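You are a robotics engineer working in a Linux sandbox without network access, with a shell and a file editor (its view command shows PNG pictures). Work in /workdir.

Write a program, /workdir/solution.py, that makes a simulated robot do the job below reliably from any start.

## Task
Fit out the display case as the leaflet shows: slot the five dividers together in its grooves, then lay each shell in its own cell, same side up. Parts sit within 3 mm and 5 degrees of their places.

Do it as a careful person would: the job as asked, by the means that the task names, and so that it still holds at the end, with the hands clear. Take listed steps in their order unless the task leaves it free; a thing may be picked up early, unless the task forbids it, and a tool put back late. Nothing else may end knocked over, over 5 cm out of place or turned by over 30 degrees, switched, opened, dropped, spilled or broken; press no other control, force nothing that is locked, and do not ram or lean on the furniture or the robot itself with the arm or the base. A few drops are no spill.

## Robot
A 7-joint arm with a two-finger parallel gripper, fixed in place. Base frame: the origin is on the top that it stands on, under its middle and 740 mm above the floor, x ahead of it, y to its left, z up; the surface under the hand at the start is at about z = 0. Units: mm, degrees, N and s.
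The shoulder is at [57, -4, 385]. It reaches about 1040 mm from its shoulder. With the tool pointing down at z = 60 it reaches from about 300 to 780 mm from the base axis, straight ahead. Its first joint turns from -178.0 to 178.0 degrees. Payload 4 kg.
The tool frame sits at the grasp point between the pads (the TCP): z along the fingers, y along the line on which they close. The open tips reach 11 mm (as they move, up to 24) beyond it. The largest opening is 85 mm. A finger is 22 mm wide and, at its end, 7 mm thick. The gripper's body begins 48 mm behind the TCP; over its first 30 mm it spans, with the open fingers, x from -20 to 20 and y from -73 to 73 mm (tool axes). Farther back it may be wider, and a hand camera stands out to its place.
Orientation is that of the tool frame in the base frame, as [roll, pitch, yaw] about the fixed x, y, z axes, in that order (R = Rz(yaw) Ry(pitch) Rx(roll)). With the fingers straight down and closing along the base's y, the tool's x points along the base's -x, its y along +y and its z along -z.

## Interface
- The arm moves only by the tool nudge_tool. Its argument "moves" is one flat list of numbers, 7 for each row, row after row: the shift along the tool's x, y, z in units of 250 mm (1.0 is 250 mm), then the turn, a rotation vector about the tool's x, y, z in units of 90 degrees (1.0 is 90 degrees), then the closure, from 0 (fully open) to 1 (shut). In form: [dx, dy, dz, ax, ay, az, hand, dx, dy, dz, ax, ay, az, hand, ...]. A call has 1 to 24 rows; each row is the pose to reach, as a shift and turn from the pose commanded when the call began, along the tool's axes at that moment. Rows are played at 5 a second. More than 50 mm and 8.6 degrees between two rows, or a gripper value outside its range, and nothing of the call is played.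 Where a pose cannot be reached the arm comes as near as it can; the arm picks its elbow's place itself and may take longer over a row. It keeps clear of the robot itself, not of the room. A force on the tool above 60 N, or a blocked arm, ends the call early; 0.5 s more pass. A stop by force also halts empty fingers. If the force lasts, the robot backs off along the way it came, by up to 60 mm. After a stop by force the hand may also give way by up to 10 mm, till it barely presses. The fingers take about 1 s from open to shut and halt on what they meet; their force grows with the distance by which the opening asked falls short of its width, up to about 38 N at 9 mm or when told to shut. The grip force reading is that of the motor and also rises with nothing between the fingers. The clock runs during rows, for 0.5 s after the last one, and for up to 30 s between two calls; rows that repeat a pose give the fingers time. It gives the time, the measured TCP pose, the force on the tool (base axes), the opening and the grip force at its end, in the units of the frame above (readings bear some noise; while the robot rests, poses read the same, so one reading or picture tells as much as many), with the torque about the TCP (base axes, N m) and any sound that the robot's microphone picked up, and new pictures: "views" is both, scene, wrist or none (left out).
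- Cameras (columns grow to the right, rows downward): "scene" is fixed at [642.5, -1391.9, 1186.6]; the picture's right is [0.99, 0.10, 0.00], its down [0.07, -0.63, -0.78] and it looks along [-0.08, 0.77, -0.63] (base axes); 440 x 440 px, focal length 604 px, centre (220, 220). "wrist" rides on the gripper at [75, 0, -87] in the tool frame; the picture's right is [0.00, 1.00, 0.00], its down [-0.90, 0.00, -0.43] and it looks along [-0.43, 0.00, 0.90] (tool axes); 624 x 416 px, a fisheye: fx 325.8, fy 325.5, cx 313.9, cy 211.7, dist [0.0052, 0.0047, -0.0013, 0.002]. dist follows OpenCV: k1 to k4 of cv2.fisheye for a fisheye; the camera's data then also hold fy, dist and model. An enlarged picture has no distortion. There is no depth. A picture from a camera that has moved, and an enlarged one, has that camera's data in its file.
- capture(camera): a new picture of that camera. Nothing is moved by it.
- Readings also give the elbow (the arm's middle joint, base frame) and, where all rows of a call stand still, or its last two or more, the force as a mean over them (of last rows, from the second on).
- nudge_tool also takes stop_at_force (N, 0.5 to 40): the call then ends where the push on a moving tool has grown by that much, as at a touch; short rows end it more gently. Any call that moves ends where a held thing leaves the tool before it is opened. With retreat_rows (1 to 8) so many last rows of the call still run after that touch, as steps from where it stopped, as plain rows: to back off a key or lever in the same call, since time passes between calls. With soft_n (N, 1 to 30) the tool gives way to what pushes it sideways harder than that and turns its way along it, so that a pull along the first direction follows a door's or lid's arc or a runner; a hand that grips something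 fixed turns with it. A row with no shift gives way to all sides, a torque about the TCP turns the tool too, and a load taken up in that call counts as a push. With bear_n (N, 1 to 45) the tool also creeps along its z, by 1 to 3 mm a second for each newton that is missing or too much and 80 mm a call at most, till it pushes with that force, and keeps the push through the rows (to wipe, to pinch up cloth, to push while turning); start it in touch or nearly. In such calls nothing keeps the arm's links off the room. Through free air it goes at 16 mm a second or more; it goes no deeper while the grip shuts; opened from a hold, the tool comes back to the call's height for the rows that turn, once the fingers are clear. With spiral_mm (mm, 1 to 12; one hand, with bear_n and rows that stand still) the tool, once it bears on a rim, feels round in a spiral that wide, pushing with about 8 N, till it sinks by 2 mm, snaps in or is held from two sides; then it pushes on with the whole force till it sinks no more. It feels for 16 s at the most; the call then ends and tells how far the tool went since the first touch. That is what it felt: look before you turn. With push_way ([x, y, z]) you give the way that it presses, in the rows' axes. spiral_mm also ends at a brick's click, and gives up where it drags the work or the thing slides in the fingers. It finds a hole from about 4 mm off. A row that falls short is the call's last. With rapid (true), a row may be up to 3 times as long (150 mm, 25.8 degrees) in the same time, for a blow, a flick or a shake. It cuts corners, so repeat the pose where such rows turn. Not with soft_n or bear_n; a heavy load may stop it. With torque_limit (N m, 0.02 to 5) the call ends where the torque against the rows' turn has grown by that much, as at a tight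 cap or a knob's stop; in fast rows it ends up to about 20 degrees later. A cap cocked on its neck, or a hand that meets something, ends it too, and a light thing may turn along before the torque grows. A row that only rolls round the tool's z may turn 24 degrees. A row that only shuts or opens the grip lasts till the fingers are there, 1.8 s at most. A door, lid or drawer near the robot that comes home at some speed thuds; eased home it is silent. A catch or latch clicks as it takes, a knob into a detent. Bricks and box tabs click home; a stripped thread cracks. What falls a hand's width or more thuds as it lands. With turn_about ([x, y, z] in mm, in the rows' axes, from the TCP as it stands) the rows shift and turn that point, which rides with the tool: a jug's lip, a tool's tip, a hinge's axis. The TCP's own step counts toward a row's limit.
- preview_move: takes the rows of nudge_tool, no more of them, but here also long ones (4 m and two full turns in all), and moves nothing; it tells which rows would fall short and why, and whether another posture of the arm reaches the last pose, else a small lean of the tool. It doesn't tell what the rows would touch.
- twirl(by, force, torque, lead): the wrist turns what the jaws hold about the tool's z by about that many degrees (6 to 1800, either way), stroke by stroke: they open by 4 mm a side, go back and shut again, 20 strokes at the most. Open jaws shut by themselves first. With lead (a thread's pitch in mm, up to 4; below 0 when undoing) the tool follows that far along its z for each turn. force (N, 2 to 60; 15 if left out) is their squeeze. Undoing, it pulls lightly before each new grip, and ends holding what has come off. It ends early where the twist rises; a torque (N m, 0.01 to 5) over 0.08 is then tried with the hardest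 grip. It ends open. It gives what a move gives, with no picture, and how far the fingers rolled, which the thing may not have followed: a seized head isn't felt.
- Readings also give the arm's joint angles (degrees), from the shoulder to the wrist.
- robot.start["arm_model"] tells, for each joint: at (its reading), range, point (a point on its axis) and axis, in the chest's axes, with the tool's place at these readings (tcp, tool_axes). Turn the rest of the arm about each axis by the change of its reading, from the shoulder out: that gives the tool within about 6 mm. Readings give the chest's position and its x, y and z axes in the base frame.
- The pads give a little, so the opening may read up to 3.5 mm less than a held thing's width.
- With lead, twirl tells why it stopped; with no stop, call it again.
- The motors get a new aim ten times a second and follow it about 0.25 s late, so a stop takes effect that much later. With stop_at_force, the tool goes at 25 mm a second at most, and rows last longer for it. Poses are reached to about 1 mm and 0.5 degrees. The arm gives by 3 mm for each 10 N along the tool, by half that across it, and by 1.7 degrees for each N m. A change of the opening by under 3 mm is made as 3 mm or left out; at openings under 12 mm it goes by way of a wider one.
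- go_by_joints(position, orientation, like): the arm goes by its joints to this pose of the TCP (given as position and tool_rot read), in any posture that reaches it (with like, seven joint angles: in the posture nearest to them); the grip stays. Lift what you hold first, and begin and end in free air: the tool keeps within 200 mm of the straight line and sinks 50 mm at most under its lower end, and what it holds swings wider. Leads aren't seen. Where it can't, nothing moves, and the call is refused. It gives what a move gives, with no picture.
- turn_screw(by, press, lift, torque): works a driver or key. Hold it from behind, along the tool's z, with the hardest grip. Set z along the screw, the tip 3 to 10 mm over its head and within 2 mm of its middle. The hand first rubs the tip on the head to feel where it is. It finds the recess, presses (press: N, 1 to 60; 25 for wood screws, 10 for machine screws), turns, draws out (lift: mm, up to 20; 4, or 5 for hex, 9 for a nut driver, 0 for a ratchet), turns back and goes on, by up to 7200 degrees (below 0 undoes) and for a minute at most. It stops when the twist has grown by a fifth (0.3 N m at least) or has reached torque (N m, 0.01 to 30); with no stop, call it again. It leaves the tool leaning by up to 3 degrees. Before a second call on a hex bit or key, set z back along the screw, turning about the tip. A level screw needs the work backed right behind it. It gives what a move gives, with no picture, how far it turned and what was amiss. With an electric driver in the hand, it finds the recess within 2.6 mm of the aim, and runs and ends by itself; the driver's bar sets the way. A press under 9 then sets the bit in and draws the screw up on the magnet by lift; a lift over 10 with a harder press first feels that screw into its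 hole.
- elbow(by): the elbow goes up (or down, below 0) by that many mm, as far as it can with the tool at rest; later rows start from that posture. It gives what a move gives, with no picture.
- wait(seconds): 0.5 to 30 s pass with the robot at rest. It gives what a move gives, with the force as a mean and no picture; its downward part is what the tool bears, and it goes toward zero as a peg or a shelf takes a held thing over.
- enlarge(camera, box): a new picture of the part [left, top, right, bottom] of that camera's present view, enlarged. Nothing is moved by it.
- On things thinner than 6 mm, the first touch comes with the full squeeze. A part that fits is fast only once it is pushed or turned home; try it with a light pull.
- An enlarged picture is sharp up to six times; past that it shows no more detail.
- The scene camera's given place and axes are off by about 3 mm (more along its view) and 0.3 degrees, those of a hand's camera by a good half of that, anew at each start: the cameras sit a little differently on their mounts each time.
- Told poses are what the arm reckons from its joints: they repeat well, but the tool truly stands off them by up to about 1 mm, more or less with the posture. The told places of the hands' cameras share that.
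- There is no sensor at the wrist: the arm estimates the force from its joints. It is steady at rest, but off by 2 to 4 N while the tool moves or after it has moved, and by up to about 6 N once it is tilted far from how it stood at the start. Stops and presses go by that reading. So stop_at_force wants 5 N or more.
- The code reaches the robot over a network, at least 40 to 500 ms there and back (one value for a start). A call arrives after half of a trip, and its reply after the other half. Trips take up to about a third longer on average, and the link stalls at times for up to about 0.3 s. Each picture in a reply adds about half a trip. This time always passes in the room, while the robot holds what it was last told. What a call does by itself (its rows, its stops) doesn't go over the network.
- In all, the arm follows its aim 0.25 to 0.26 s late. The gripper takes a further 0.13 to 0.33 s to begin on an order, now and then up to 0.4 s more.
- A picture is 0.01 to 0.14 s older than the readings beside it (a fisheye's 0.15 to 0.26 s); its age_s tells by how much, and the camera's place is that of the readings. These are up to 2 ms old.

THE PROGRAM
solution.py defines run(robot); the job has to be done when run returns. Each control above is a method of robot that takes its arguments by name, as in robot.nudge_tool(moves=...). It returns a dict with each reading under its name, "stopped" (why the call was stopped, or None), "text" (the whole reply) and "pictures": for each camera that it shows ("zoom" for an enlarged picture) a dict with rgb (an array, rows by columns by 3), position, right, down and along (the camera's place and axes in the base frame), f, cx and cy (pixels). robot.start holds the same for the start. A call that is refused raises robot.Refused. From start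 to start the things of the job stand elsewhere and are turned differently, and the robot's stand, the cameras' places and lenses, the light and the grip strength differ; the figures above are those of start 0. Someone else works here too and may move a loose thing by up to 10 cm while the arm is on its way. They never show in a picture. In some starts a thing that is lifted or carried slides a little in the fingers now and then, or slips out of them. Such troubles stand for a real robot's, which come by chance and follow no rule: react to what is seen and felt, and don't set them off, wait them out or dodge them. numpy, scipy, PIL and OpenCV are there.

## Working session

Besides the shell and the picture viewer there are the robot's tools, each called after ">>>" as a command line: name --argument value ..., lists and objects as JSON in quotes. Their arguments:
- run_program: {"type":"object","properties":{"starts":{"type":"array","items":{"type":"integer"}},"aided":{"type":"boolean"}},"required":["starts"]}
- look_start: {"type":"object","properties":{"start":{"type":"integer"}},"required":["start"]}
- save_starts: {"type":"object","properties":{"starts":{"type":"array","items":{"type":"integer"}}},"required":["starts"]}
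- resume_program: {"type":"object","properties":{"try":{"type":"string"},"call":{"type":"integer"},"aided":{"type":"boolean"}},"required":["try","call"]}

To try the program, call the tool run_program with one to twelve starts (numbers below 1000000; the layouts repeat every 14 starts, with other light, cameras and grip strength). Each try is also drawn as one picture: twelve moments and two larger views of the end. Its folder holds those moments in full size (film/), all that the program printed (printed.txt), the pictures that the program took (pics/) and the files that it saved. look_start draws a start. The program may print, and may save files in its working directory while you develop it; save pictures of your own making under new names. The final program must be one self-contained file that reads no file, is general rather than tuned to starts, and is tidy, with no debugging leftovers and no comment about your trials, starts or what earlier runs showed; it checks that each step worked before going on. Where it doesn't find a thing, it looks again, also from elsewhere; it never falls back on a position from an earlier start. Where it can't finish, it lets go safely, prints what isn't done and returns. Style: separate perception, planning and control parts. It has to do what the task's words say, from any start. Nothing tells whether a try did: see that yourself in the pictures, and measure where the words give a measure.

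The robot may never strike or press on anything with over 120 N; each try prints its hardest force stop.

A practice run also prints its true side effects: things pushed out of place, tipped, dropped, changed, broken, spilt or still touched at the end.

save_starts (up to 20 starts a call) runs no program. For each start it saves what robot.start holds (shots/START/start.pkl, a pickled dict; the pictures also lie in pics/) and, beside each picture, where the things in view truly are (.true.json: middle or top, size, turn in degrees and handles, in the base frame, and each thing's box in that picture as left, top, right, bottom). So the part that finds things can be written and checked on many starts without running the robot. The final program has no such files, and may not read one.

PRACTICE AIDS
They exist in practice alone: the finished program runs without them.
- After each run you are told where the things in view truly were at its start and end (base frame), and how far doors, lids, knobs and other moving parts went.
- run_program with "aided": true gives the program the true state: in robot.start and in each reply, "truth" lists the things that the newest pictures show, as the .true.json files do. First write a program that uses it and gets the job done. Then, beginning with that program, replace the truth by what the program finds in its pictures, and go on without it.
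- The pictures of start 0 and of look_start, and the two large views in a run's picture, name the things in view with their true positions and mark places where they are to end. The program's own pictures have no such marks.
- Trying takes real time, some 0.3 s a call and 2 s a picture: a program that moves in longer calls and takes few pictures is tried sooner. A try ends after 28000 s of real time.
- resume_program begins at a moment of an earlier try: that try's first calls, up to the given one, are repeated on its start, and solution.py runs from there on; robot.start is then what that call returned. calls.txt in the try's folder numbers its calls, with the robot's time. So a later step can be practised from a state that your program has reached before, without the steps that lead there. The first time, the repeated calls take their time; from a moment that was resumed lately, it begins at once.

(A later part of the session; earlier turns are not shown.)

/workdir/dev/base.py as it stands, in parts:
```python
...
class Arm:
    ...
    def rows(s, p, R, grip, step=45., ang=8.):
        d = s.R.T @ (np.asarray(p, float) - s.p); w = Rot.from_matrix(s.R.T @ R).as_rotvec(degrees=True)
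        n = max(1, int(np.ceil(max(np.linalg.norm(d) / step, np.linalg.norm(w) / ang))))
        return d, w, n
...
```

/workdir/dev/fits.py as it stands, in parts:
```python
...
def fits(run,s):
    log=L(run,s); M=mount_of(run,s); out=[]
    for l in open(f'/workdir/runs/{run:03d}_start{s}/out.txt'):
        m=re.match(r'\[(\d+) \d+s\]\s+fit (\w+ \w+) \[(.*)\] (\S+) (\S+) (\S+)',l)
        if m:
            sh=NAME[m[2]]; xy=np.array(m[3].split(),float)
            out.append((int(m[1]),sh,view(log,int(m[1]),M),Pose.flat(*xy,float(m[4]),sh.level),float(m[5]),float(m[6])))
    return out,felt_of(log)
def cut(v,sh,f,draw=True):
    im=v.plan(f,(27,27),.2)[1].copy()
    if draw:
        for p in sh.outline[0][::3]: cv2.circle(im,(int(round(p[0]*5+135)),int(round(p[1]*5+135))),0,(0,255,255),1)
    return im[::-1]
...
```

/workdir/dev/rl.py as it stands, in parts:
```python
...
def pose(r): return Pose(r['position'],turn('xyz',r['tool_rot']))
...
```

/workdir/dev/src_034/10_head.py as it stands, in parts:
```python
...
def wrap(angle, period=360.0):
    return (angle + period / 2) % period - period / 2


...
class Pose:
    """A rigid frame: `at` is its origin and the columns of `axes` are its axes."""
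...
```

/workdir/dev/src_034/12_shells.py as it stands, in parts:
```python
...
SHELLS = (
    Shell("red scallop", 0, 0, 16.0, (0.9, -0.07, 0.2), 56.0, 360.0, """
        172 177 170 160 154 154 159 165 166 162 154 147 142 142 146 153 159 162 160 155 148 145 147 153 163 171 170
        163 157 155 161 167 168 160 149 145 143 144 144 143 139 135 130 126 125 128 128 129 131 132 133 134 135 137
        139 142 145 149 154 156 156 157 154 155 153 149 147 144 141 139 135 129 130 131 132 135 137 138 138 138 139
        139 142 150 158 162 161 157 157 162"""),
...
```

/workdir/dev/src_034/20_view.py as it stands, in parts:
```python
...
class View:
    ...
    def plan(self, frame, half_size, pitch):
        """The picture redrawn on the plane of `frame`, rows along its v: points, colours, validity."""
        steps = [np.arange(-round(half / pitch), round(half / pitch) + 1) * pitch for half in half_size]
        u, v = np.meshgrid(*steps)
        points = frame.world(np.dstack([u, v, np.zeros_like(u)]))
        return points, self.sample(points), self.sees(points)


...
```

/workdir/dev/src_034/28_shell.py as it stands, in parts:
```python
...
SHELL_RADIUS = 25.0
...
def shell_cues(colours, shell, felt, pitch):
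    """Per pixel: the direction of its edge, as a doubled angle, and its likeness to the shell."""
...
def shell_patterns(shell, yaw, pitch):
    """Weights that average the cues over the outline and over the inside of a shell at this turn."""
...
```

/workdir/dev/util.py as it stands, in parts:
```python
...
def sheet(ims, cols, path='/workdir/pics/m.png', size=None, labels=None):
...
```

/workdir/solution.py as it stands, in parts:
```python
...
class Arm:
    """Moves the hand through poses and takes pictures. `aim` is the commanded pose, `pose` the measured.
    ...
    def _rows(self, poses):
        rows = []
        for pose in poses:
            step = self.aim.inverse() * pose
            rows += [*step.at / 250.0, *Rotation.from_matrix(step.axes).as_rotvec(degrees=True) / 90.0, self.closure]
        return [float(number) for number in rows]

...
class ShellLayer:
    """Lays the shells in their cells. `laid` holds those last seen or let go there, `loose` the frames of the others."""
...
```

```bash
cd /workdir; cat src/11_blocks.py src/12_shells.py; cat dev/build.py dev/drop.py dev/harness.py
```

```text
# ---------------------------------------------------------------------------------------------
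# The dividers, and the things on the table as blocks
# ---------------------------------------------------------------------------------------------

@dataclass(frozen=True)
class Block:
    """A box whose frame lies in the middle of its top, with x along it. `pale` blocks are of the dividers' wood."""
    frame: Pose
    size: tuple
    pale: bool = True

    @property
    def corners(self):
        return self.frame.world(np.array(list(product((-0.5, 0.5), (-0.5, 0.5), (-1.0, 0.0)))) * self.size)

    @property
    def top(self):
        """Points along both edges and the middle of the top."""
        lines = [segment(*np.array([[-0.5, y, 0.0], [0.5, y, 0.0]]) * self.size) for y in (-0.5, 0.0, 0.5)]
        return self.frame.world(np.vstack(lines))


@dataclass(frozen=True)
class Divider:
    """A divider's slot in the rack and its seat in the case. Its own frame is that of its block."""
    name: str
    length: float
    slot: Pose
    seat: Pose

    def block(self, frame):
        return Block(frame, (self.length, DIVIDER_THICKNESS, DIVIDER_HEIGHT))

    @property
    def notches(self):
        """Middles of the notches: a long divider has them in its upper half, a short one in its lower."""
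        steps, depth = ((-1.0, 0.0, 1.0), 0.25) if self.length == LONG else ((-0.5, 0.5), 0.75)
        return np.array([[step * CELL_PITCH, 0.0, -depth * DIVIDER_HEIGHT] for step in steps])

    @property
    def hover(self):
        """Height above the seat at which it just clears the walls, and the long dividers if it is short."""
        return (CASE_RIM if self.length == LONG else DIVIDER_TOP) - FLOOR + 3.0


MIDDLE = Pose([0.0, 0.0, -DIVIDER_HEIGHT / 2])
END_FOR_END = Pose.flat(0.0, 0.0, 180.0)


def rolled(frame, angle):
    """A divider's frame after it has rolled about its centre line."""
    return frame * MIDDLE * Pose(np.zeros(3), turn("x", angle)) * MIDDLE.inverse()


def is_upright(frame):
    return abs(frame.axes[2, 1]) < np.sqrt(0.5)


def standing(u, v, yaw=0.0):
    return Pose.flat(u, v, yaw, DIVIDER_TOP)


DIVIDERS = (
    Divider("back long divider", LONG, standing(0.0, 40.0), standing(0.0, CELL_PITCH / 2)),
    Divider("front long divider", LONG, standing(0.0, -40.0), standing(0.0, -CELL_PITCH / 2)),
    Divider("left short divider", SHORT, standing(0.0, 80.0), standing(-CELL_PITCH, 0.0, 90.0)),
    Divider("middle short divider", SHORT, standing(0.0, 0.0), standing(0.0, 0.0, 90.0)),
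    Divider("right short divider", SHORT, standing(0.0, -80.0), standing(CELL_PITCH, 0.0, 90.0)))


def walls(frame, outside, width, top, pale):
    """Four blocks that bound a rectangle with the half sizes `outside`."""
    sides = ((0.0, *outside), (180.0, *outside), (90.0, *outside[::-1]), (-90.0, *outside[::-1]))
    return [Block(frame * Pose.flat(0.0, 0.0, yaw) * Pose([0.0, out - width / 2, top]), (2 * half, width, top), pale)
            for yaw, half, out in sides]


def fixed_blocks(case, rack, tray):
    """The case with its panel and knob, the rack's clips and the two rims."""
    half, face, top = FRONT_PANEL
    back = -CASE_OUTSIDE[1]
    blocks = walls(case, CASE_OUTSIDE, CASE_OUTSIDE[0] - CASE_INSIDE[0], CASE_RIM, False)
    blocks += [Block(case * Pose([0.0, (face + back) / 2, top]), (2 * half, back - face, top), False),
               Block(case * Pose.flat(0.0, face - 11.0, 90.0, 28.0), (22.0, 14.0, 14.0))]
    blocks += [Block(rack * Pose([i * CLIP_PLACE[0], slot + j * CLIP_PLACE[1], FLOOR + CLIP_SIZE[2]]), CLIP_SIZE)
               for (slot, _), i, j in product(RACK_SLOTS, (-1, 1), (-1, 1))]
    for frame, size in ((rack, RACK_SIZE), (tray, TRAY_SIZE)):
        blocks += walls(frame, np.divide(size, 2), RIM_WIDTH, RIM_TOP, True)
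    return blocks




# ---------------------------------------------------------------------------------------------
# The shells as the leaflet shows them
# ---------------------------------------------------------------------------------------------

@dataclass(frozen=True)
class Shell:
    """A shell's frame lies level at half its height; in its cell, that frame is square with the case.

    `tones` are against those of the felt. `grip` is the direction in which the jaws hold it steadily.
    `period` is the turn after which it looks the same. `radii` is its outline in tenths of a mm.
    """
    name: str
    column: int
    row: int
    height: float
    tones: tuple
    grip: float
    period: float
    radii: str

    @property
    def cell(self):
        return Pose([CELL_PITCH * (self.column - 1.5), CELL_PITCH * (1 - self.row), self.level])

    @property
    def level(self):
        return FLOOR + self.height / 2

    @cached_property
    def outline(self):
        """Evenly spaced points of the outline and their outward normals."""
        radii = np.array(self.radii.split(), float) / 10.0
        angles = np.linspace(0.0, 2 * np.pi, len(radii), endpoint=False)
        corners = radii * np.exp(1j * angles)
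        run = np.cumsum(np.abs(corners - np.roll(corners, 1)))
        points = np.interp(np.linspace(0.0, run[-1], 180, endpoint=False), run, corners, period=run[-1])
        normals = -1j * (np.roll(points, -1) - np.roll(points, 1))
        return [np.column_stack([c.real, c.imag, np.zeros(len(c))]) for c in (points, normals / np.abs(normals))]


SHELLS = (
    Shell("red scallop", 0, 0, 16.0, (0.9, -0.07, 0.2), 56.0, 360.0, """
        172 177 170 160 154 154 159 165 166 162 154 147 142 142 146 153 159 162 160 155 148 145 147 153 163 171 170
        163 157 155 161 167 168 160 149 145 143 144 144 143 139 135 130 126 125 128 128 129 131 132 133 134 135 137
        139 142 145 149 154 156 156 157 154 155 153 149 147 144 141 139 135 129 130 131 132 135 137 138 138 138 139
        139 142 150 158 162 161 157 157 162"""),
    Shell("white cockle", 1, 0, 22.0, (0.16, 0.05, 0.95), 145.0, 360.0, """
        143 150 151 145 142 147 152 149 141 140 146 150 146 138 138 145 149 146 138 137 145 150 146 139 139 147 149
        143 138 141 146 143 137 135 137 140 137 133 130 131 133 133 131 128 128 130 132 133 132 132 134 136 138 140
        142 143 145 147 148 149 149 149 149 148 147 145 144 142 140 139 138 137 136 134 133 133 135 136 134 133 133
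        136 140 140 137 137 142 147 146 141"""),
    Shell("blue mussel", 2, 0, 17.0, (-0.06, 0.47, 0.1), 152.0, 360.0, """
        121 126 132 139 145 152 160 167 174 180 185 190 194 196 198 199 199 198 195 192 187 181 175 167 158 149 142
        135 129 123 117 113 109 106 103 100 98 96 95 93 93 92 92 92 93 94 96 98 101 104 107 112 117 124 132 141 151
        163 177 190 197 193 182 168 156 145 136 128 122 116 111 108 104 102 99 98 96 95 95 95 95 95 96 98 100 103
        105 109 112 117"""),
    Shell("yellow clam", 3, 0, 17.0, (0.28, -0.63, 0.7), 58.0, 360.0, """
        168 163 161 155 152 149 144 141 140 136 133 133 132 129 128 130 131 130 130 132 135 136 137 142 145 147 152
        155 158 164 166 170 170 172 170 169 166 163 159 156 153 147 147 143 138 137 135 133 131 130 129 128 128 127
        127 127 127 127 128 128 127 127 126 126 126 126 126 126 127 127 128 129 130 132 134 137 140 142 146 150 153
        158 161 165 169 170 172 172 171 169"""),
    Shell("orange whelk", 0, 1, 20.0, (0.65, -0.63, 0.2), 125.0, 360.0, """
        126 134 142 149 161 174 182 190 197 201 205 204 202 196 185 162 153 147 147 145 139 138 138 136 134 130 127
        125 125 122 121 118 116 113 112 110 108 106 105 103 102 101 99 97 96 94 91 90 92 98 105 111 116 121 124 127
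        141 155 173 192 184 161 139 130 116 102 99 96 93 90 87 84 80 77 74 71 68 68 67 68 71 76 82 86 91 96 103 108
        114 121"""),
    Shell("violet snail", 1, 1, 22.0, (0.38, 0.51, 0.5), 91.0, 360.0, """
        154 155 155 155 154 152 150 148 145 142 137 132 128 122 116 111 104 98 94 92 92 92 92 93 95 96 99 102 104
        107 111 115 119 122 126 129 131 134 135 137 139 139 140 140 139 138 136 132 129 124 118 118 120 120 119 121
        123 125 124 118 114 110 105 104 104 102 101 98 96 97 100 105 109 111 115 120 123 126 130 133 136 139 142 143
        146 148 149 151 152 151"""),
    Shell("cream turret", 2, 1, 17.0, (0.33, -0.23, 0.5), 137.0, 360.0, """
        78 81 84 88 116 136 154 169 183 195 204 210 211 208 198 184 176 172 170 165 161 158 151 144 136 129 122 116
        108 101 93 85 77 68 64 63 63 64 64 65 66 67 68 70 70 71 72 72 72 72 74 83 93 102 109 114 135 149 179 205 202
        195 164 134 124 109 92 88 84 80 76 72 68 64 60 56 55 54 55 57 58 60 61 63 65 67 69 71 73 76"""),
    Shell("black periwinkle", 3, 1, 20.0, (0.15, 0.12, -0.15), 95.0, 360.0, """
        129 128 127 127 127 125 124 123 121 119 117 112 103 101 99 96 96 95 92 88 78 76 77 78 77 77 81 83 86 89 94
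        98 102 106 109 118 122 125 129 132 135 137 138 139 139 140 140 140 137 132 131 128 122 117 113 113 111 110
        111 110 111 113 113 115 118 117 116 116 120 127 128 129 129 129 130 130 129 129 129 129 128 128 129 129 128
        128 129 129 128 128"""),
    Shell("green urchin", 0, 2, 20.0, (-0.09, -0.32, 0.3), 132.0, 72.0, """
        151 150 148 147 146 146 145 145 146 146 147 147 148 149 149 149 148 147 146 145 144 143 142 142 142 142 142
        143 144 144 145 146 146 146 146 146 145 144 143 143 142 142 142 142 143 144 145 146 147 148 149 149 149 149
        148 148 147 147 146 146 146 146 147 148 149 150 151 152 153 153 153 153 152 151 150 149 149 148 148 148 149
        150 150 151 152 152 153 153 152 152"""),
    Shell("tiger cowrie", 1, 2, 20.0, (0.49, -0.35, 0.25), 150.0, 360.0, """
        136 139 143 146 150 155 159 163 166 170 173 175 177 178 179 179 178 177 175 171 168 165 161 157 153 149 145
        141 137 133 130 127 125 123 120 119 117 116 116 115 116 116 117 117 119 121 123 125 128 131 135 139 143 149
        154 160 165 170 173 176 177 177 175 171 166 162 156 151 146 142 138 134 131 128 126 124 122 120 120 119 119
        119 120 121 122 123 125 127 130 133"""),
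    Shell("pink conch", 2, 2, 22.0, (0.5, 0.1, 0.8), 137.0, 360.0, """
        143 146 151 156 162 167 173 180 185 190 194 194 191 184 172 158 141 131 121 114 114 117 118 118 116 113 111
        109 109 110 111 113 113 114 115 116 117 119 121 123 126 128 132 136 140 145 150 157 163 170 178 185 193 198
        202 200 199 195 194 194 191 188 191 192 191 185 182 177 173 168 162 157 153 148 144 140 138 135 133 131 130
        129 129 130 130 131 132 134 137 140"""),
    Shell("teal turban", 3, 2, 22.0, (-0.42, 0.06, 0.25), 108.0, 360.0, """
        157 160 163 165 166 167 167 165 164 161 158 153 149 143 136 130 121 115 113 110 110 111 111 111 113 115 117
        120 123 125 128 130 132 131 134 134 135 135 134 133 133 130 128 125 122 117 112 108 108 113 115 116 116 116
        120 127 130 137 145 145 132 124 114 110 103 94 92 93 92 90 88 87 86 84 81 80 81 86 90 94 100 105 115 122 127
        133 139 143 149 153"""),
)
import glob,sys
src=''.join(open(f).read() for f in sorted(glob.glob('/workdir/src/[0-9]*.py')))
open('/workdir/dev/prog.py','w').write(src)
if len(sys.argv)>1:
    if sys.argv[1]=='clean': src=''.join(l for l in src.splitlines(True) if not l.rstrip().endswith('#D'))
    extra=''.join(open(f'/workdir/dev/{a}.py').read() for a in sys.argv[1:] if a!='clean')
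    open('/workdir/solution.py','w').write(src.rstrip('\n')+'\n'+extra)

import zlib
SEED = 1
_rng = None; _armed = [None]; _done = set()
_insert0 = DividerFitter._insert
def _insert1(self):
    if self.divider not in _done:
        _done.add(self.divider); _armed[0] = _rng.random()
    return _insert0(self)
DividerFitter._insert = _insert1
_follow0 = Arm.follow
def _follow1(self, poses, **o):
    if _armed[0] is not None:
        r = int(_armed[0] * (len(poses) - 1)); _armed[0] = None
        if r > 18: _follow0(self, poses[:r - 10]); poses = poses[r - 10:]; r = 10
        part = (poses + [poses[-1]] * 4)[:r + 4]; rows = np.array(self._rows(part)).reshape(-1, 7); rows[r:, 6] = 0.8
        self.robot.nudge_tool(moves=rows.ravel().tolist(), views="none"); self.aim = part[-1]
        _follow0(self, [self.aim] * 3); print('DROP row', r, 'of', len(poses), self.pose.at)
        return False
    return _follow0(self, poses, **o)
Arm.follow = _follow1
_find0 = Bench.find_stray
def _find1(self, divider, near):
    f = _find0(self, divider, near)
    for n, k, r in self.arm.robot.log[::-1]:
        if n == 'capture' and 'truth' in r:
            t = min((t for t in r['truth'] if 'divider' in t['name']), key=lambda t: np.linalg.norm(t['centre'] - (f * MIDDLE).at))
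            print('TRUE', t['centre'], t['yaw'], t['tilt'], t['foot_top_z']); break
    return f
Bench.find_stray = _find1
def _run(robot):
    global _rng
    _rng = np.random.default_rng(SEED + zlib.crc32(robot.start['pictures']['scene']['rgb'].tobytes()))
    bench = Bench(Arm(robot)); bench.survey()
    for d in DIVIDERS:
        if not DividerFitter(bench, d).fit(): return print('not done', d.name)
    print('done', press_crossings(bench)); bench.arm.rise_to(300)


import pickle, sys, traceback
_run = run
class _Rec:
    def __init__(s, robot):
        s._r = robot; s.start = robot.start; s.Refused = robot.Refused; s.log = [('start', {}, robot.start)]; s.t = 0
    def __getattr__(s, name):
        f = getattr(s._r, name)
        def g(**k):
            try: r = f(**k)
            except s.Refused as e:
                s.log.append((name, k, str(e))); raise
            s.log.append((name, k, r)); s.t = r.get('time_s', s.t); return r
        return g
class _Out:
    def __init__(s, rec): s.f = open('out.txt', 'w'); s.rec = rec; s.new = True
    def write(s, t):
        if s.new: s.f.write(f'[{len(s.rec.log)-1} {s.rec.t:.0f}s] ')
        s.f.write(t); s.new = t.endswith('\n'); s.f.flush()
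    def flush(s): pass
def run(robot):
    rec = _Rec(robot); old = sys.stdout; sys.stdout = _Out(rec); np.set_printoptions(suppress=True, linewidth=200)
    try: _run(rec)
    except Exception: print(traceback.format_exc())
    finally:
        sys.stdout = old; pickle.dump(rec.log, open('log.pkl', 'wb'))
    print(''.join(open('out.txt').readlines()[-2:])[-300:])
```

```bash
cd /workdir/dev; cat > sdrop.py <<'EOF'

import zlib
SEED = 1
_rng = None; _armed = [None]; _done = set()
_pick0 = ShellLayer._pick
def _pick1(self, shell, frame, grip):
    _pick0(self, shell, frame, grip)
    if shell not in _done:
        _done.add(shell)
        if _rng.random() < 0.2: _armed[0] = [1, _rng.random(), shell.name]
ShellLayer._pick = _pick1
_follow0 = Arm.follow
def _follow1(self, poses, **o):
    if _armed[0] is not None:
        if _armed[0][0] > 0:
            _armed[0][0] -= 1
            return _follow0(self, poses, **o)
        r = int(_armed[0][1] * (len(poses) - 1)); name = _armed[0][2]; _armed[0] = None
        if r > 18: _follow0(self, poses[:r - 10]); poses = poses[r - 10:]; r = 10
        part = (poses + [poses[-1]] * 4)[:r + 3]; rows = np.array(self._rows(part)).reshape(-1, 7); rows[r:, 6] = max(0.0, self.closure - 0.25)
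        self.robot.nudge_tool(moves=rows.ravel().tolist(), views="none"); self.aim = part[-1]
        _follow0(self, [self.aim] * 3); print('DROP', name, 'row', r, 'of', len(poses), self.pose.at)
        return False
    return _follow0(self, poses, **o)
Arm.follow = _follow1
_run1 = _run
def _run(robot):
    global _rng
    _rng = np.random.default_rng(SEED + zlib.crc32(robot.start['pictures']['scene']['rgb'].tobytes()))
    _run1(robot)
EOF
python3 build.py harness sdrop; python3 -c "import ast;ast.parse(open('/workdir/solution.py').read())"; cat util.py | head -60
```

```text
import numpy as np, cv2, pickle, json, glob
def load(run):
    return pickle.load(open(glob.glob(f'/workdir/runs/{run:03d}_*/log.pkl')[0],'rb'))
def sheet(ims, cols, path='/workdir/pics/m.png', size=None, labels=None):
    if size: ims=[cv2.resize(i,(size,int(size*i.shape[0]/i.shape[1])),interpolation=cv2.INTER_AREA if size<i.shape[1] else cv2.INTER_CUBIC) for i in ims]
    ims=[np.dstack([i]*3) if i.ndim==2 else i for i in ims]
    h=max(i.shape[0] for i in ims); w=max(i.shape[1] for i in ims)
    rows=-(-len(ims)//cols); W=np.zeros((rows*h,cols*w,3),np.uint8)
    for k,i in enumerate(ims):
        y,x=(k//cols)*h,(k%cols)*w; W[y:y+i.shape[0],x:x+i.shape[1]]=np.clip(i,0,255)
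        if labels: cv2.putText(W,str(labels[k]),(x+4,y+16),0,0.5,(255,255,0),1,cv2.LINE_AA)
    cv2.imwrite(path,W[...,::-1])
def project(pic,P):
    P=np.asarray(P,float); A=np.array([pic['right'],pic['down'],pic['along']]); c=(P-pic['position'])@A.T
    if pic.get('model')=='fisheye':
        r=np.hypot(c[...,0],c[...,1])+1e-9; t=np.arctan2(r,c[...,2]); k=pic['dist']
        d=t*(1+k[0]*t**2+k[1]*t**4+k[2]*t**6+k[3]*t**8)
        return np.stack([pic['f']*d*c[...,0]/r+pic['cx'],pic['fy']*d*c[...,1]/r+pic['cy']],-1)
    return np.stack([pic['f']*c[...,0]/c[...,2]+pic['cx'],pic['f']*c[...,1]/c[...,2]+pic['cy']],-1)
def ray(pic,uv):
    uv=np.asarray(uv,float); A=np.array([pic['right'],pic['down'],pic['along']])
    x=(uv[...,0]-pic['cx'])/pic['f']; y=(uv[...,1]-pic['cy'])/pic.get('fy',pic['f'])
    if pic.get('model')=='fisheye':
        d=np.hypot(x,y)+1e-12; t=d.copy(); k=pic['dist']
        for _ in range(5): t=d/(1+k[0]*t**2+k[1]*t**4+k[2]*t**6+k[3]*t**8)
        c=np.stack([np.sin(t)*x/d,np.sin(t)*y/d,np.cos(t)],-1)
    else: c=np.stack([x,y,np.ones_like(x)],-1)
    c=c@A; return c/np.linalg.norm(c,axis=-1,keepdims=True)
def hit(pic,uv,z):
    r=ray(pic,uv); return pic['position']+r*((z-pic['position'][2])/r[...,2:3])
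def ortho(pic,c,z,hw,hh,res,yaw=0):
    u=np.arange(-hw,hw+1e-6,res); v=np.arange(hh,-hh-1e-6,-res); U,V=np.meshgrid(u,v); a=np.radians(yaw)
    P=np.stack([c[0]+U*np.cos(a)-V*np.sin(a),c[1]+U*np.sin(a)+V*np.cos(a),U*0+z],-1)
    m=project(pic,P).astype(np.float32)
    return cv2.remap(pic['rgb'],m[...,0],m[...,1],cv2.INTER_CUBIC)
```

>>> run_program --starts '[521,522,523,524]'

```text
start 521: the program ran to its end; ended at 1574 s after 1083 calls; force stops 0; side effects: none; picture: runs/035_start521/film.png
truly, at the start (base frame, mm): display case middle [465.0, -59.0, 20.0], turned -45.0 degrees; long divider middle [211.0, 160.0, 19.0], turned -47.0 degrees; long divider middle [270.0, 215.0, 19.0], turned -47.0 degrees; short divider middle [182.0, 133.0, 19.0], turned -47.0 degrees; short divider middle [241.0, 187.0, 19.0], turned -47.0 degrees; short divider middle [299.0, 242.0, 19.0], turned -47.0 degrees; scallop shell middle [697.0, -236.0, 16.0], turned 29.0 degrees; cockle shell middle [655.0, -369.0, 19.0], turned 44.0 degrees; mussel shell middle [696.0, -147.0, 16.0], turned 53.0 degrees; clam shell middle [654.0, -280.0, 16.0], turned 68.0 degrees; whelk shell middle [786.0, -238.0, 18.0], turned 27.0 degrees; snail shell middle [564.0, -279.0, 19.0], turned 20.0 degrees; turret shell middle [699.0, -325.0, 16.0], turned 55.0 degrees; periwinkle shell middle [741.0, -193.0, 18.0], turned 40.0 degrees; urchin shell middle [608.0, -235.0, 18.0], turned 31.0 degrees; tiger cowrie shell middle [743.0, -282.0, 18.0], turned 66.0 degrees
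truly, at the end (base frame, mm): display case middle [465.0, -59.0, 20.0], turned -45.0 degrees; long divider middle [455.0, -69.0, 19.0], turned -45.0 degrees; long divider middle [498.0, -26.0, 19.0], turned -45.0 degrees; short divider middle [519.0, -91.0, 19.0], turned 44.0 degrees; short divider middle [477.0, -48.0, 19.0], turned 44.0 degrees; short divider middle [434.0, -4.0, 19.0], turned 45.0 degrees; scallop shell middle [456.0, 59.0, 16.0], turned 15.0 degrees; cockle shell middle [498.0, 16.0, 19.0], turned 15.0 degrees; mussel shell middle [542.0, -27.0, 16.0], turned 14.0 degrees; clam shell middle [584.0, -71.0, 16.0], turned 14.0 degrees; whelk shell middle [413.0, 17.0, 18.0], turned 14.0 degrees; snail shell middle [456.0, -27.0, 19.0], turned 14.0 degrees; turret shell middle [497.0, -69.0, 16.0], turned 15.0 degrees; periwinkle shell middle [539.0, -112.0, 18.0], turned 98.0 degrees; urchin shell middle [369.0, -25.0, 18.0], turned 90.0 degrees; tiger cowrie shell middle [413.0, -70.0, 18.0], turned 14.0 degrees
[1082 1570s] SHELL teal turban [0.2 1.7] -0.3
[1083 1574s] done

start 522: the program ran to its end; ended at 852 s after 607 calls; force stops 0; side effects: none; picture: runs/035_start522/film.png
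truly, at the start (base frame, mm): display case middle [465.0, -82.0, 20.0], turned -48.0 degrees; long divider middle [219.0, 114.0, 19.0], turned -45.0 degrees; long divider middle [275.0, 170.0, 19.0], turned -45.0 degrees; short divider middle [190.0, 86.0, 19.0], turned -45.0 degrees; short divider middle [247.0, 142.0, 19.0], turned -45.0 degrees; short divider middle [303.0, 199.0, 19.0], turned -45.0 degrees; scallop shell middle [697.0, -236.0, 16.0], turned 29.0 degrees; cockle shell middle [655.0, -369.0, 19.0], turned 44.0 degrees; mussel shell middle [696.0, -147.0, 16.0], turned 53.0 degrees; clam shell middle [654.0, -280.0, 16.0], turned 68.0 degrees; whelk shell middle [786.0, -238.0, 18.0], turned 27.0 degrees; snail shell middle [564.0, -279.0, 19.0], turned 20.0 degrees; turret shell middle [699.0, -325.0, 16.0], turned 55.0 degrees; periwinkle shell middle [741.0, -193.0, 18.0], turned 40.0 degrees; urchin shell middle [608.0, -235.0, 18.0], turned 31.0 degrees; tiger cowrie shell middle [743.0, -282.0, 18.0], turned 66.0 degrees
truly, at the end (base frame, mm): display case middle [465.0, -82.0, 20.0], turned -48.0 degrees; long divider middle [454.0, -92.0, 19.0], turned -48.0 degrees; long divider middle [499.0, -52.0, 19.0], turned -48.0 degrees; short divider middle [518.0, -117.0, 19.0], turned 42.0 degrees; short divider middle [477.0, -72.0, 19.0], turned 42.0 degrees; short divider middle [436.0, -27.0, 19.0], turned 42.0 degrees; scallop shell middle [460.0, 37.0, 16.0], turned 11.0 degrees; cockle shell middle [502.0, -8.0, 19.0], turned 13.0 degrees; mussel shell middle [542.0, -53.0, 16.0], turned 13.0 degrees; clam shell middle [583.0, -99.0, 16.0], turned 12.0 degrees; whelk shell middle [415.0, -5.0, 18.0], turned 11.0 degrees;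 snail shell middle [456.0, -50.0, 19.0], turned 13.0 degrees; turret shell middle [498.0, -95.0, 16.0], turned 12.0 degrees; periwinkle shell middle [538.0, -140.0, 18.0], turned 13.0 degrees; urchin shell middle [371.0, -45.0, 18.0], turned 12.0 degrees; tiger cowrie shell middle [411.0, -90.0, 18.0], turned 11.0 degrees
[606 849s] SHELL teal turban [0.1 0.3] 0.1
[607 852s] done

start 523: the program ran to its end; ended at 1162 s after 679 calls; force stops 0; side effects: none; picture: runs/035_start523/film.png
truly, at the start (base frame, mm): display case middle [455.0, -71.0, 20.0], turned -48.0 degrees; long divider middle [218.0, 140.0, 19.0], turned -48.0 degrees; long divider middle [278.0, 193.0, 19.0], turned -48.0 degrees; short divider middle [189.0, 113.0, 19.0], turned -48.0 degrees; short divider middle [248.0, 166.0, 19.0], turned -48.0 degrees; short divider middle [308.0, 220.0, 19.0], turned -48.0 degrees; scallop shell middle [697.0, -236.0, 16.0], turned 29.0 degrees; cockle shell middle [655.0, -369.0, 19.0], turned 44.0 degrees; mussel shell middle [696.0, -147.0, 16.0], turned 53.0 degrees; clam shell middle [654.0, -280.0, 16.0], turned 68.0 degrees; whelk shell middle [786.0, -238.0, 18.0], turned 27.0 degrees; snail shell middle [564.0, -279.0, 19.0], turned 20.0 degrees; turret shell middle [699.0, -325.0, 16.0], turned 55.0 degrees; periwinkle shell middle [741.0, -193.0, 18.0], turned 40.0 degrees; urchin shell middle [608.0, -235.0, 18.0], turned 31.0 degrees; tiger cowrie shell middle [743.0, -282.0, 18.0], turned 66.0 degrees
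truly, at the end (base frame, mm): display case middle [455.0, -71.0, 20.0], turned -48.0 degrees; long divider middle [444.0, -81.0, 19.0], turned -48.0 degrees; long divider middle [489.0, -41.0, 19.0], turned -48.0 degrees; short divider middle [508.0, -106.0, 19.0], turned 42.0 degrees; short divider middle [467.0, -61.0, 19.0], turned 42.0 degrees; short divider middle [426.0, -15.0, 19.0], turned 42.0 degrees; scallop shell middle [450.0, 48.0, 16.0], turned 12.0 degrees; cockle shell middle [491.0, 2.0, 19.0], turned 12.0 degrees; mussel shell middle [532.0, -43.0, 16.0], turned 12.0 degrees; clam shell middle [573.0, -87.0, 16.0], turned 12.0 degrees; whelk shell middle [405.0, 8.0, 18.0], turned 10.0 degrees; snail shell middle [446.0, -39.0, 19.0], turned 12.0 degrees; turret shell middle [486.0, -84.0, 16.0], turned 12.0 degrees; periwinkle shell middle [527.0, -128.0, 18.0], turned 11.0 degrees; urchin shell middle [361.0, -33.0, 18.0], turned 14.0 degrees; tiger cowrie shell middle [400.0, -80.0, 19.0], turned -171.0 degrees
[678 1158s] SHELL teal turban [-0.5  0.7] 0.2
[679 1162s] done

start 524: the program ran to its end; ended at 1798 s after 889 calls; force stops 0; side effects: none; picture: runs/035_start524/film.png
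truly, at the start (base frame, mm): display case middle [376.0, 269.0, 20.0], turned 7.0 degrees; long divider middle [30.0, 261.0, 19.0], turned 2.0 degrees; long divider middle [27.0, 341.0, 19.0], turned 2.0 degrees; short divider middle [32.0, 221.0, 19.0], turned 2.0 degrees; short divider middle [28.0, 301.0, 19.0], turned 2.0 degrees; short divider middle [25.0, 381.0, 19.0], turned 2.0 degrees; scallop shell middle [660.0, 325.0, 16.0], turned 74.0 degrees; cockle shell middle [724.0, 202.0, 19.0], turned 89.0 degrees; mussel shell middle [596.0, 388.0, 16.0], turned 98.0 degrees; clam shell middle [660.0, 264.0, 16.0], turned 113.0 degrees; whelk shell middle [724.0, 387.0, 18.0], turned 72.0 degrees; snail shell middle [596.0, 202.0, 19.0], turned 65.0 degrees; turret shell middle [724.0, 264.0, 16.0], turned 100.0 degrees; periwinkle shell middle [660.0, 388.0, 18.0], turned 85.0 degrees; urchin shell middle [596.0, 264.0, 18.0], turned 76.0 degrees; tiger cowrie shell middle [724.0, 326.0, 18.0], turned 111.0 degrees
truly, at the end (base frame, mm): display case middle [376.0, 269.0, 20.0], turned 7.0 degrees; long divider middle [378.0, 255.0, 19.0], turned 7.0 degrees; long divider middle [371.0, 315.0, 19.0], turned 7.0 degrees; short divider middle [435.0, 293.0, 19.0], turned 97.0 degrees; short divider middle [374.0, 284.0, 19.0], turned 97.0 degrees; short divider middle [314.0, 277.0, 19.0], turned 97.0 degrees; scallop shell middle [277.0, 333.0, 16.0], turned 67.0 degrees; cockle shell middle [336.0, 341.0, 19.0], turned 68.0 degrees; mussel shell middle [397.0, 348.0, 16.0], turned 68.0 degrees; clam shell middle [458.0, 356.0, 16.0], turned 66.0 degrees; whelk shell middle [285.0, 273.0, 18.0], turned 67.0 degrees; snail shell middle [530.0,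 263.0, 10.0], turned -118.0 degrees; turret shell middle [404.0, 288.0, 16.0], turned 67.0 degrees; periwinkle shell middle [466.0, 296.0, 18.0], turned 68.0 degrees; urchin shell middle [292.0, 212.0, 18.0], turned 66.0 degrees; tiger cowrie shell middle [351.0, 220.0, 18.0], turned 67.0 degrees
[888 1794s] SHELL teal turban [0.3 0.6] 0.0
[889 1798s] not done: violet snail
```

```bash
cd /workdir/runs; for d in */; do f=$d/out.txt; [ -f $f ] || continue; n=$(grep -c "held thing left" $f); dr=$(grep -c "DROP" $f); sh=$(grep -c "SHELL" $f); [ $n -gt 0 ] && echo "$d left=$n inj=$dr shells=$sh : $(grep "held thing left" $f | cut -d' ' -f1,2 | tr '\n' ' ')"; done; echo; echo full runs: $(grep -l "SHELL teal" */out.txt | wc -l); grep -l "slipped out" */out.txt
```

```text
020_start304/ left=1 inj=0 shells=0 : [31 58s] 
023_start301/ left=1 inj=2 shells=0 : [185 255s] 
024_start403/ left=1 inj=0 shells=27 : [109 140s] 
024_start404/ left=1 inj=0 shells=0 : [219 331s] 
024_start405/ left=1 inj=0 shells=27 : [200 248s] 
024_start408/ left=1 inj=0 shells=32 : [30 45s] 
024_start410/ left=1 inj=0 shells=29 : [78 130s] 
027_start414/ left=1 inj=0 shells=0 : [212 349s] 
031_start414/ left=1 inj=0 shells=0 : [159 257s] 
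034_start509/ left=1 inj=0 shells=27 : [31 61s] 
035_start521/ left=1 inj=2 shells=55 : [155 185s] 

full runs: 37
```

```bash
cd /workdir/runs; for s in 521 523 524; do echo == $s; grep -E "DROP|: [a-z]|RELAY" 035_start$s/out.txt | grep -v STOP | cut -c1-150 | head -24; done
```

```text
== 521
[42 66s] back long divider: it didn't go into its grooves
[155 185s] left short divider: the arm stopped on its way
[572 780s] DROP black periwinkle row 1 of 6 [ 578.3 -130.1   79.9]
[572 780s] black periwinkle: the arm stopped on its way
[615 881s] black periwinkle: it is nowhere to be seen
[654 983s] black periwinkle: it is nowhere to be seen
[681 1070s] black periwinkle: it is nowhere to be seen
[737 1177s] DROP green urchin row 3 of 9 [428.4 -77.5  79.9]
[737 1177s] green urchin: the arm stopped on its way
[763 1210s]    RELAY [ 569. -277.   18.]
[939 1441s] green urchin: the fingers met something on their way down
== 523
[287 494s] white cockle: the fingers met something on their way down
[516 901s] DROP tiger cowrie row 0 of 10 [ 624.6 -214.2   81.6]
[516 901s] tiger cowrie: the arm stopped on its way
[545 958s]    RELAY [ 570. -277.   18.]
== 524
[418 563s] DROP violet snail row 1 of 7 [428.5 253.   80.6]
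[418 563s] violet snail: the arm stopped on its way
[457 669s] violet snail: it is nowhere to be seen
[480 754s] violet snail: it is nowhere to be seen
[503 840s] violet snail: it is nowhere to be seen
[526 925s] violet snail: it is nowhere to be seen
[549 1010s] violet snail: it is nowhere to be seen
[742 1327s] violet snail: it is nowhere to be seen
[765 1413s] violet snail: it is nowhere to be seen
[788 1499s] violet snail: it is nowhere to be seen
[811 1586s] violet snail: it is nowhere to be seen
[834 1671s] violet snail: it is nowhere to be seen
[857 1757s] violet snail: it is nowhere to be seen
[889 1798s] not done: violet snail
```

```bash
cd /workdir/dev; cat rl.py; cat fits.py | head -40; cat ed.py
```

```text
from prog import *
import pickle,glob
np.set_printoptions(suppress=True,linewidth=200)
def L(run,s): return pickle.load(open(glob.glob(f'/workdir/runs/{run:03d}_start{s}/log.pkl')[0],'rb'))
def pose(r): return Pose(r['position'],turn('xyz',r['tool_rot']))
def rv(R): return Rotation.from_matrix(R).as_rotvec(degrees=True)
def view(log,i,mount=np.zeros(6)):
    n,k,r=log[i]; j=i
    while 'position' not in log[j][2]: j-=1
    p=r['pictures']; pic=p.get('zoom') or p.get('wrist')
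    return View(pic,pose(log[j][2]),log[j][2]['gripper_width']).remounted(np.array(mount))
from rl import *
from util import sheet
import re
def mount_of(run,s):
    t=open(f'/workdir/runs/{run:03d}_start{s}/out.txt').read()
    return np.array(eval(re.findall(r'mount (\[.*\])',t)[-1]))[3:9]
def felt_of(log):
    i=[i for i,(n,k,r) in enumerate(log) if n=='capture' and k['camera']=='wrist'][0]; v=view(log,i)
    pts,c,val=v.plan(Pose([*v.camera.at[:2],0]),(300,300),6); return felt_tones(tones(c),val)
NAME={s.name:s for s in SHELLS}
def fits(run,s):
    log=L(run,s); M=mount_of(run,s); out=[]
    for l in open(f'/workdir/runs/{run:03d}_start{s}/out.txt'):
        m=re.match(r'\[(\d+) \d+s\]\s+fit (\w+ \w+) \[(.*)\] (\S+) (\S+) (\S+)',l)
        if m:
            sh=NAME[m[2]]; xy=np.array(m[3].split(),float)
            out.append((int(m[1]),sh,view(log,int(m[1]),M),Pose.flat(*xy,float(m[4]),sh.level),float(m[5]),float(m[6])))
    return out,felt_of(log)
def cut(v,sh,f,draw=True):
    im=v.plan(f,(27,27),.2)[1].copy()
    if draw:
        for p in sh.outline[0][::3]: cv2.circle(im,(int(round(p[0]*5+135)),int(round(p[1]*5+135))),0,(0,255,255),1)
    return im[::-1]
if __name__=='__main__':
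    ims=[];lab=[]
    F,_=fits(19,302)
    for i,sh,v,f,sc,sup in F:
        if i>585 and not(613<i<620): ims.append(cut(v,sh,f)); lab.append(f'{i} {sup}')
    for s in (301,302):
        F,_=fits(19,s)
        for i,sh,v,f,sc,sup in [x for x in F if 'peri' in x[1].name][:4]: ims.append(cut(v,sh,f)*1.6); lab.append(f'{s} {i} {sup} {f.yaw:.1f}')
    sheet(ims,5,labels=lab)
def sub(f,a,b,n=1):
    p=f'/workdir/src/{f}'; t=open(p).read(); assert a in t,(f,a); open(p,'w').write(t.replace(a,b) if n==0 else t.replace(a,b,n))
def cut(f,a,b,new):
    p=f'/workdir/src/{f}'; t=open(p).read(); i=t.index(a); j=t.index(b,i) if b else len(t); open(p,'w').write(t[:i]+new+t[j:])
```

```bash
cd /workdir/runs; sed -n 1,62p 035_start521/out.txt | cut -c1-190
```

```text
[5 13s]    parked [-17.6  16.9  -9.4 103.6   3.4  59.8  50. ]
[7 15s]    rack [-1.69  0.51] -0.33 0.75
[7 15s] overview 0.78 0.78 (478.0, -45.0, -45.7) (243.0, 194.0, -47.3) (678.0, -258.0, -45.0) (-232.0, 186.0, -1.1)
[16 31s] mount [0.84, -2.85, 0.08, -0.18, 0.83, 5.86, 0.01, -0.15, -0.03, 0.05, -0.13, -0.26, -0.24, 0.07, 0.12, 0.25, 0.17, 0.22, -0.05, -0.11, -0.21] 0.95
[21 38s] DIVIDER back long divider (-35.0, 15.0) [0. 0. 0.]
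[23 40s]    rack [ 3.96 -5.9 ] 0.01 0.94
[25 42s]    seen [ 0.  -0.3  0. ] 1.0 [ 20.1  47.8 -20.8 133.8   7.9   2.3  90.2]
[32 52s]    case [-0.89  0.54] 0.02 0.93
[32 52s]    held [0.  0.4 0. ] 0.92 -0.3513273224234581
[35 54s]    case [ 0.77 -0.65] -0.0 0.95
[35 54s]    held [ 0.   -0.41  0.  ] 0.92 0.3784741088747978
[35 54s]    error 0.41 0.09 0.11
[38 56s]    entered True -0.645536370575428 [-0.1 -0.2 11.9] [-0.4 -1.3  2. ]
[38 56s]    ROCK
[40 63s]   STOP stopped in row 3: the force on the tool changed by as much as was asked; the commanded pose now lies on the ro [478.   -5.5  42.8] [478.1  -5.7  35.6] [-23.5  58.8 -25.2  99.
[41 64s]   STOP stopped in row 2: the force on the tool changed by as much as was asked; the commanded pose now lies on the ro [478.   -5.5  42.7] [478.1  -5.7  35.6] [-23.6  58.8 -25.4  99.
[41 64s]    DOWN 2.1 [0.61 0.3  0.11] [-3.   0.7  1.6] [-23.6  58.8 -25.4  99.   19.9  39.  125. ]
[42 66s] back long divider: it didn't go into its grooves
[47 70s]    case [ 0.78 -0.07] 0.07 0.91
[49 73s]   STOP stopped in row 6: the force on the tool changed by as much as was asked; the commanded pose now lies on the ro [ 324.1 -156.9   34.7] [ 324.3 -157.    26.6] [-43.   53.3 -12.
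[50 74s]    rested [-0.2  0.1  2.1] [-2.   0.1  2.1]
[57 80s] DIVIDER back long divider (-35.0, 15.0) [0. 0. 0.]
[61 83s]    seen [-0.  -0.1  0. ] 1.0 [-44.4  49.6 -14.8 118.1  16.7  29.3 152. ]
[68 93s]    case [-0.92 -0.45] -0.03 0.93
[68 93s]    held [ 0.   -0.18  0.  ] 0.89 0.3996771201491356
[73 97s]    case [0.05 0.53] -0.04 0.96
[73 97s]    held [-0.    0.15 -0.  ] 0.97 -0.3471750020980835
[73 97s]    error 0.44 0.3 0.19
[79 103s]    case [-0.05  0.11] 0.03 0.95
[79 103s]    held [ 0.    0.22 -0.  ] 0.97 -0.18069178611040115
[79 103s]    error 0.42 0.01 0.26
[82 106s]    entered True 0.09489504992961884 [-0.3  0.3 12. ] [-1.9 -0.3  0.6]
[83 108s]   STOP stopped in row 5: the force on the tool changed by as much as was asked; the commanded pose now lies on the ro [478.   -5.5  41.1] [477.8  -5.5  35.8] [-19.5  57.5 -18.5  99
[83 108s]    DOWN 0.3 [0.02 0.44 0.26] [-1.1  0.6  0.3] [-19.5  57.5 -18.5  99.1  10.5  37.6 133.2]
[86 111s]    seated 1.0 [0.   0.14 0.12]
[91 115s] DIVIDER front long divider (0.0, 30.0) [18. 18.  0.]
[93 117s]    rack [-0.31  0.31] -0.08 0.93
[95 119s]    seen [ 0.  -0.3  0. ] 1.0 [-13.7  57.5 -28.8 139.    1.    5.9 125. ]
[104 131s]    case [ 0.8  -0.37] 0.14 0.87
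[106 134s]   STOP stopped in row 6: the force on the tool changed by as much as was asked; the commanded pose now lies on the ro [ 353.3 -186.2   32.6] [ 353. -186.   27.] [-47.5  63.4 -17.7
[107 135s]    rested [ 0.4 -0.1 -0.4] [-1.3  0.7  0.9]
[114 142s] DIVIDER front long divider (-35.0, 15.0) [0. 0. 0.]
[118 145s]    seen [-0.   0.1  0. ] 1.0 [-45.6  49.9 -16.4 118.   18.9  29.6 150. ]
[125 154s]    case [-0.5  -0.51] -0.11 0.93
[125 154s]    held [ 0.   -0.12  0.  ] 0.89 1.4054517149925232
[130 159s]    case [-0.24  0.79] -0.03 0.93
[130 159s]    held [0.   0.19 0.  ] 0.97 -0.18774721026420593
[130 159s]    error 0.15 0.53 0.18
[135 164s]    case [-0.15 -0.08] 0.01 0.93
[135 164s]    held [ 0.   -0.09 -0.  ] 0.97 0.06826071441173553
[135 164s]    error 0.29 0.05 0.21
[138 166s]    entered True -0.439271055161953 [ 0.1 -0.3 12.1] [-1.9  0.4  1.9]
[139 168s]   STOP stopped in row 5: the force on the tool changed by as much as was asked; the commanded pose now lies on the ro [433.9 -48.3  40.5] [433.8 -48.   35.6] [-26.3  55.6 -18.5 10
[139 168s]    DOWN -0.1 [0.29 0.05 0.21] [-0.8 -1.2  1.9] [-26.3  55.6 -18.5 106.4  13.5  33.3 136.3]
[142 171s]    seated 1.0 [0.   0.06 0.05]
[147 175s] DIVIDER left short divider (-5.0, 12.0) [0. 0. 0.]
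[149 177s]    rack [-0.09 -0.72] 0.15 0.92
[151 179s]    seen [0.  0.3 0. ] 0.91 [ 21.6  46.9 -17.3 126.3   4.2  10.1  94.6]
[155 185s]   STOP stopped in row 4: the held thing left the tool; the commanded pose is now the measured one [299.6 241.5  68.7] [299.5 241.5  68.8] [ 21.5  47.  -17.5 126.1   4.9  10.2  93.
[155 185s] left short divider: the arm stopped on its way
[163 195s]    rack [-4.06  0.31] -0.3 0.87
[163 195s] overview 0.77 0.87 (476.0, -47.0, -45.6) (241.0, 191.0, -47.3) (674.0, -256.0, -45.0) (-230.0, 184.0, -1.1)
```

```bash
cd /workdir/dev; cat > t_amb.py <<'EOF'
from fits import *
from multiprocessing import Pool
def one(a):
    F,felt=fits(*a); res=[]
    for i,sh,v,f,sc,sup in F:
        if sc<0.25 or sup<0.68: continue
        points, colours, valid = v.plan(Pose([*f.at[:2], sh.level]), [5 + SHELL_RADIUS] * 2, 0.4)
        edges, colour = shell_cues(colours, sh, felt, 0.4)
        cues = (edges * valid[..., None]).astype(np.float32), (colour * valid).astype(np.float32)
        yaws=f.yaw+np.arange(0,360,3.); S=[]
        for yaw in yaws:
            o, n = (cv2.matchTemplate(cue, pattern, cv2.TM_CCORR) for cue, pattern in zip(cues, shell_patterns(sh, yaw, 0.4)))
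            S.append(((0.2 + 0.8 * o) * n).max())
        S=np.array(S); far=np.abs(wrap(yaws-f.yaw))>25
        res.append((sh.name,S[~far].max(),S[far].max(),wrap(yaws-f.yaw)[far][S[far].argmax()],sup,a[1],i))
    return res
if __name__=='__main__':
    with Pool(6) as p: R=sum(p.map(one,[(34,s) for s in range(501,513)]),[])
    for sh in SHELLS:
        r=[x for x in R if x[0]==sh.name]; q=np.array([x[2]/x[1] for x in r]); w=r[q.argmax()]
        print(f'{sh.name:18s} n={len(r)} score min {min(x[1] for x in r):.2f} sup min {min(x[4] for x in r):.2f} ratio med {np.median(q):.2f} max {q.max():.2f} at {w[3]:.0f} {w[5]} {w[6]}')
EOF
nproc; time python3 t_amb.py
```

```text
2
red scallop        n=38 score min 0.34 sup min 0.96 ratio med 0.70 max 0.72 at 129 510 307
white cockle       n=36 score min 0.69 sup min 0.97 ratio med 0.77 max 0.79 at -39 505 296
blue mussel        n=40 score min 0.44 sup min 0.76 ratio med 0.57 max 0.64 at 168 507 379
yellow clam        n=41 score min 0.52 sup min 0.98 ratio med 0.66 max 0.70 at 156 508 365
orange whelk       n=41 score min 0.50 sup min 0.87 ratio med 0.42 max 0.50 at -162 509 464
violet snail       n=37 score min 0.55 sup min 0.93 ratio med 0.77 max 0.84 at -180 506 460
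cream turret       n=39 score min 0.56 sup min 0.97 ratio med 0.40 max 0.44 at -30 506 650
black periwinkle   n=36 score min 0.50 sup min 0.82 ratio med 0.77 max 0.88 at 168 510 504
green urchin       n=38 score min 0.45 sup min 0.94 ratio med 1.00 max 1.02 at 150 507 517
tiger cowrie       n=43 score min 0.51 sup min 0.96 ratio med 0.79 max 0.86 at 171 508 526
pink conch         n=38 score min 0.56 sup min 0.95 ratio med 0.66 max 0.72 at -180 506 589
teal turban        n=38 score min 0.48 sup min 0.81 ratio med 0.64 max 0.70 at -180 503 583
real	1m28.520s
user	2m44.865s
sys	0m3.000s
```

```bash
cd /workdir/runs; for d in 0[12]*/ 03[0-4]*/ 035_start523/; do f=$d/out.txt; [ -f $f ] || continue; python3 - "$f" <<'EOF'
import re,sys,math
t=open(sys.argv[1]).read().splitlines(); last={}; flag=set()
for l in t:
    m=re.match(r'\[(\d+) \d+s\]\s+fit (\w+ \w+) \[(.*)\] (\S+) (\S+) (\S+)',l)
    if m and float(m[5])>.25 and float(m[6])>.68:
        xy=[float(x) for x in m[3].split()]; yaw=float(m[4])
        if m[2] in flag and m[2] in last:
            a=last[m[2]]; print(sys.argv[1][:13],m[2],'moved',round(math.dist(a[0],xy),1),'turned',round((yaw-a[1]+180)%360-180,1), a[0], xy); flag.discard(m[2])
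        last[m[2]]=(xy,yaw)
    m=re.match(r'\[\d+ \d+s\] (\w+ \w+): the fingers',l)
    if m: flag.add(m[1])
EOF
done
```

```text
019_start301/ red scallop moved 0.7 turned 0.1 [295.6, 361.4] [295.6, 362.1]
020_start303/ violet snail moved 74.9 turned 21.1 [563.3, -279.0] [638.1, -281.9]
020_start305/ violet snail moved 0.8 turned 0.1 [456.3, -52.7] [456.3, -53.5]
024_start403/ green urchin moved 74.5 turned -1.9 [607.5, -234.1] [681.7, -241.0]
024_start405/ orange whelk moved 75.7 turned -1.4 [723.2, 387.1] [675.7, 328.2]
024_start407/ blue mussel moved 89.4 turned 2.5 [694.6, -146.9] [686.1, -235.9]
024_start408/ violet snail moved 77.9 turned -8.6 [595.5, 200.9] [648.5, 258.0]
027_start402/ orange whelk moved 69.0 turned 4.7 [785.7, -238.2] [717.0, -244.1]
027_start413/ orange whelk moved 97.8 turned 28.6 [723.6, 387.1] [649.2, 323.6]
034_start503/ red scallop moved 30.5 turned -1.4 [659.8, 324.6] [633.3, 339.7]
034_start504/ blue mussel moved 34.5 turned -6.3 [695.2, -147.8] [724.3, -166.4]
034_start506/ violet snail moved 90.8 turned 17.2 [594.9, 201.6] [665.8, 258.4]
034_start510/ blue mussel moved 34.6 turned 15.6 [595.9, 387.2] [625.9, 370.0]
035_start523/ white cockle moved 30.6 turned 7.3 [654.0, -369.3] [648.9, -339.1]
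```

```bash
cd /workdir/dev; cat > z11.py <<'EOF'
from fits import *
ims=[];lab=[]
for s,name,lo in ((521,'peri',540),(523,'cowrie',480),(524,'snail',380)):
    F,_=fits(35,s)
    X=[x for x in F if name in x[1].name and x[0]>lo]
    print(s,[(x[0],x[3].at[:2].round().tolist(),round(x[3].yaw),x[4],x[5]) for x in X][:16])
    for i,sh,v,f,sc,sup in X[:2]+X[-3:] if s!=524 else X[:5]: ims.append(cut(v,sh,f)*(1.6 if s==521 else 1)); lab.append(f'{s} {i} {sc} {sup}')
sheet(ims,5,labels=lab,size=220)
EOF
python3 z11.py
```

```text
521 [(563, [740.0, -193.0], -20, 0.57, 0.9), (584, [586.0, -136.0], 43, 0.09, 0.46), (595, [632.0, -172.0], 33, 0.38, 0.64), (599, [697.0, -113.0], 171, 0.27, 0.37), (606, [640.0, -169.0], -94, 0.35, 0.52), (629, [635.0, -174.0], -173, 0.38, 0.49), (633, [698.0, -113.0], 164, 0.28, 0.32), (640, [632.0, -172.0], 32, 0.4, 0.66), (644, [538.0, -2.0], 40, 0.14, 0.53), (651, [589.0, -215.0], 40, 0.26, 0.41), (668, [632.0, -172.0], 30, 0.4, 0.66), (672, [639.0, -169.0], -94, 0.35, 0.48), (695, [635.0, -174.0], -172, 0.39, 0.56), (699, [697.0, -113.0], 165, 0.28, 0.35), (706, [632.0, -172.0], 33, 0.44, 0.71), (724, [541.0, -112.0], -47, 0.37, 0.72)]
523 [(507, [742.0, -282.0], 6, 0.72, 1.0), (528, [634.0, -206.0], 118, 0.0, 0.38), (542, [742.0, -314.0], 145, 0.57, 0.77), (558, [568.0, -278.0], 125, 0.57, 0.78), (576, [403.0, -78.0], -45, 0.53, 0.83), (588, [401.0, -79.0], -48, 0.54, 0.82), (670, [401.0, -78.0], -49, 0.53, 0.82)]
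524 [(409, [594.0, 201.0], 6, 0.78, 1.0), (430, [430.0, 244.0], -81, 0.0, 0.64), (441, [528.0, 261.0], 54, 0.46, 0.62), (448, [535.0, 261.0], 129, 0.33, 0.66), (471, [528.0, 261.0], 55, 0.48, 0.56), (494, [528.0, 261.0], 56, 0.48, 0.59), (517, [528.0, 261.0], 57, 0.48, 0.58), (540, [528.0, 261.0], 54, 0.47, 0.57), (733, [528.0, 261.0], 58, 0.45, 0.63), (756, [528.0, 261.0], 60, 0.46, 0.62), (779, [528.0, 261.0], 56, 0.45, 0.64), (802, [528.0, 261.0], 50, 0.44, 0.54), (825, [528.0, 261.0], 56, 0.45, 0.61), (848, [528.0, 261.0], 54, 0.45, 0.58)]
```

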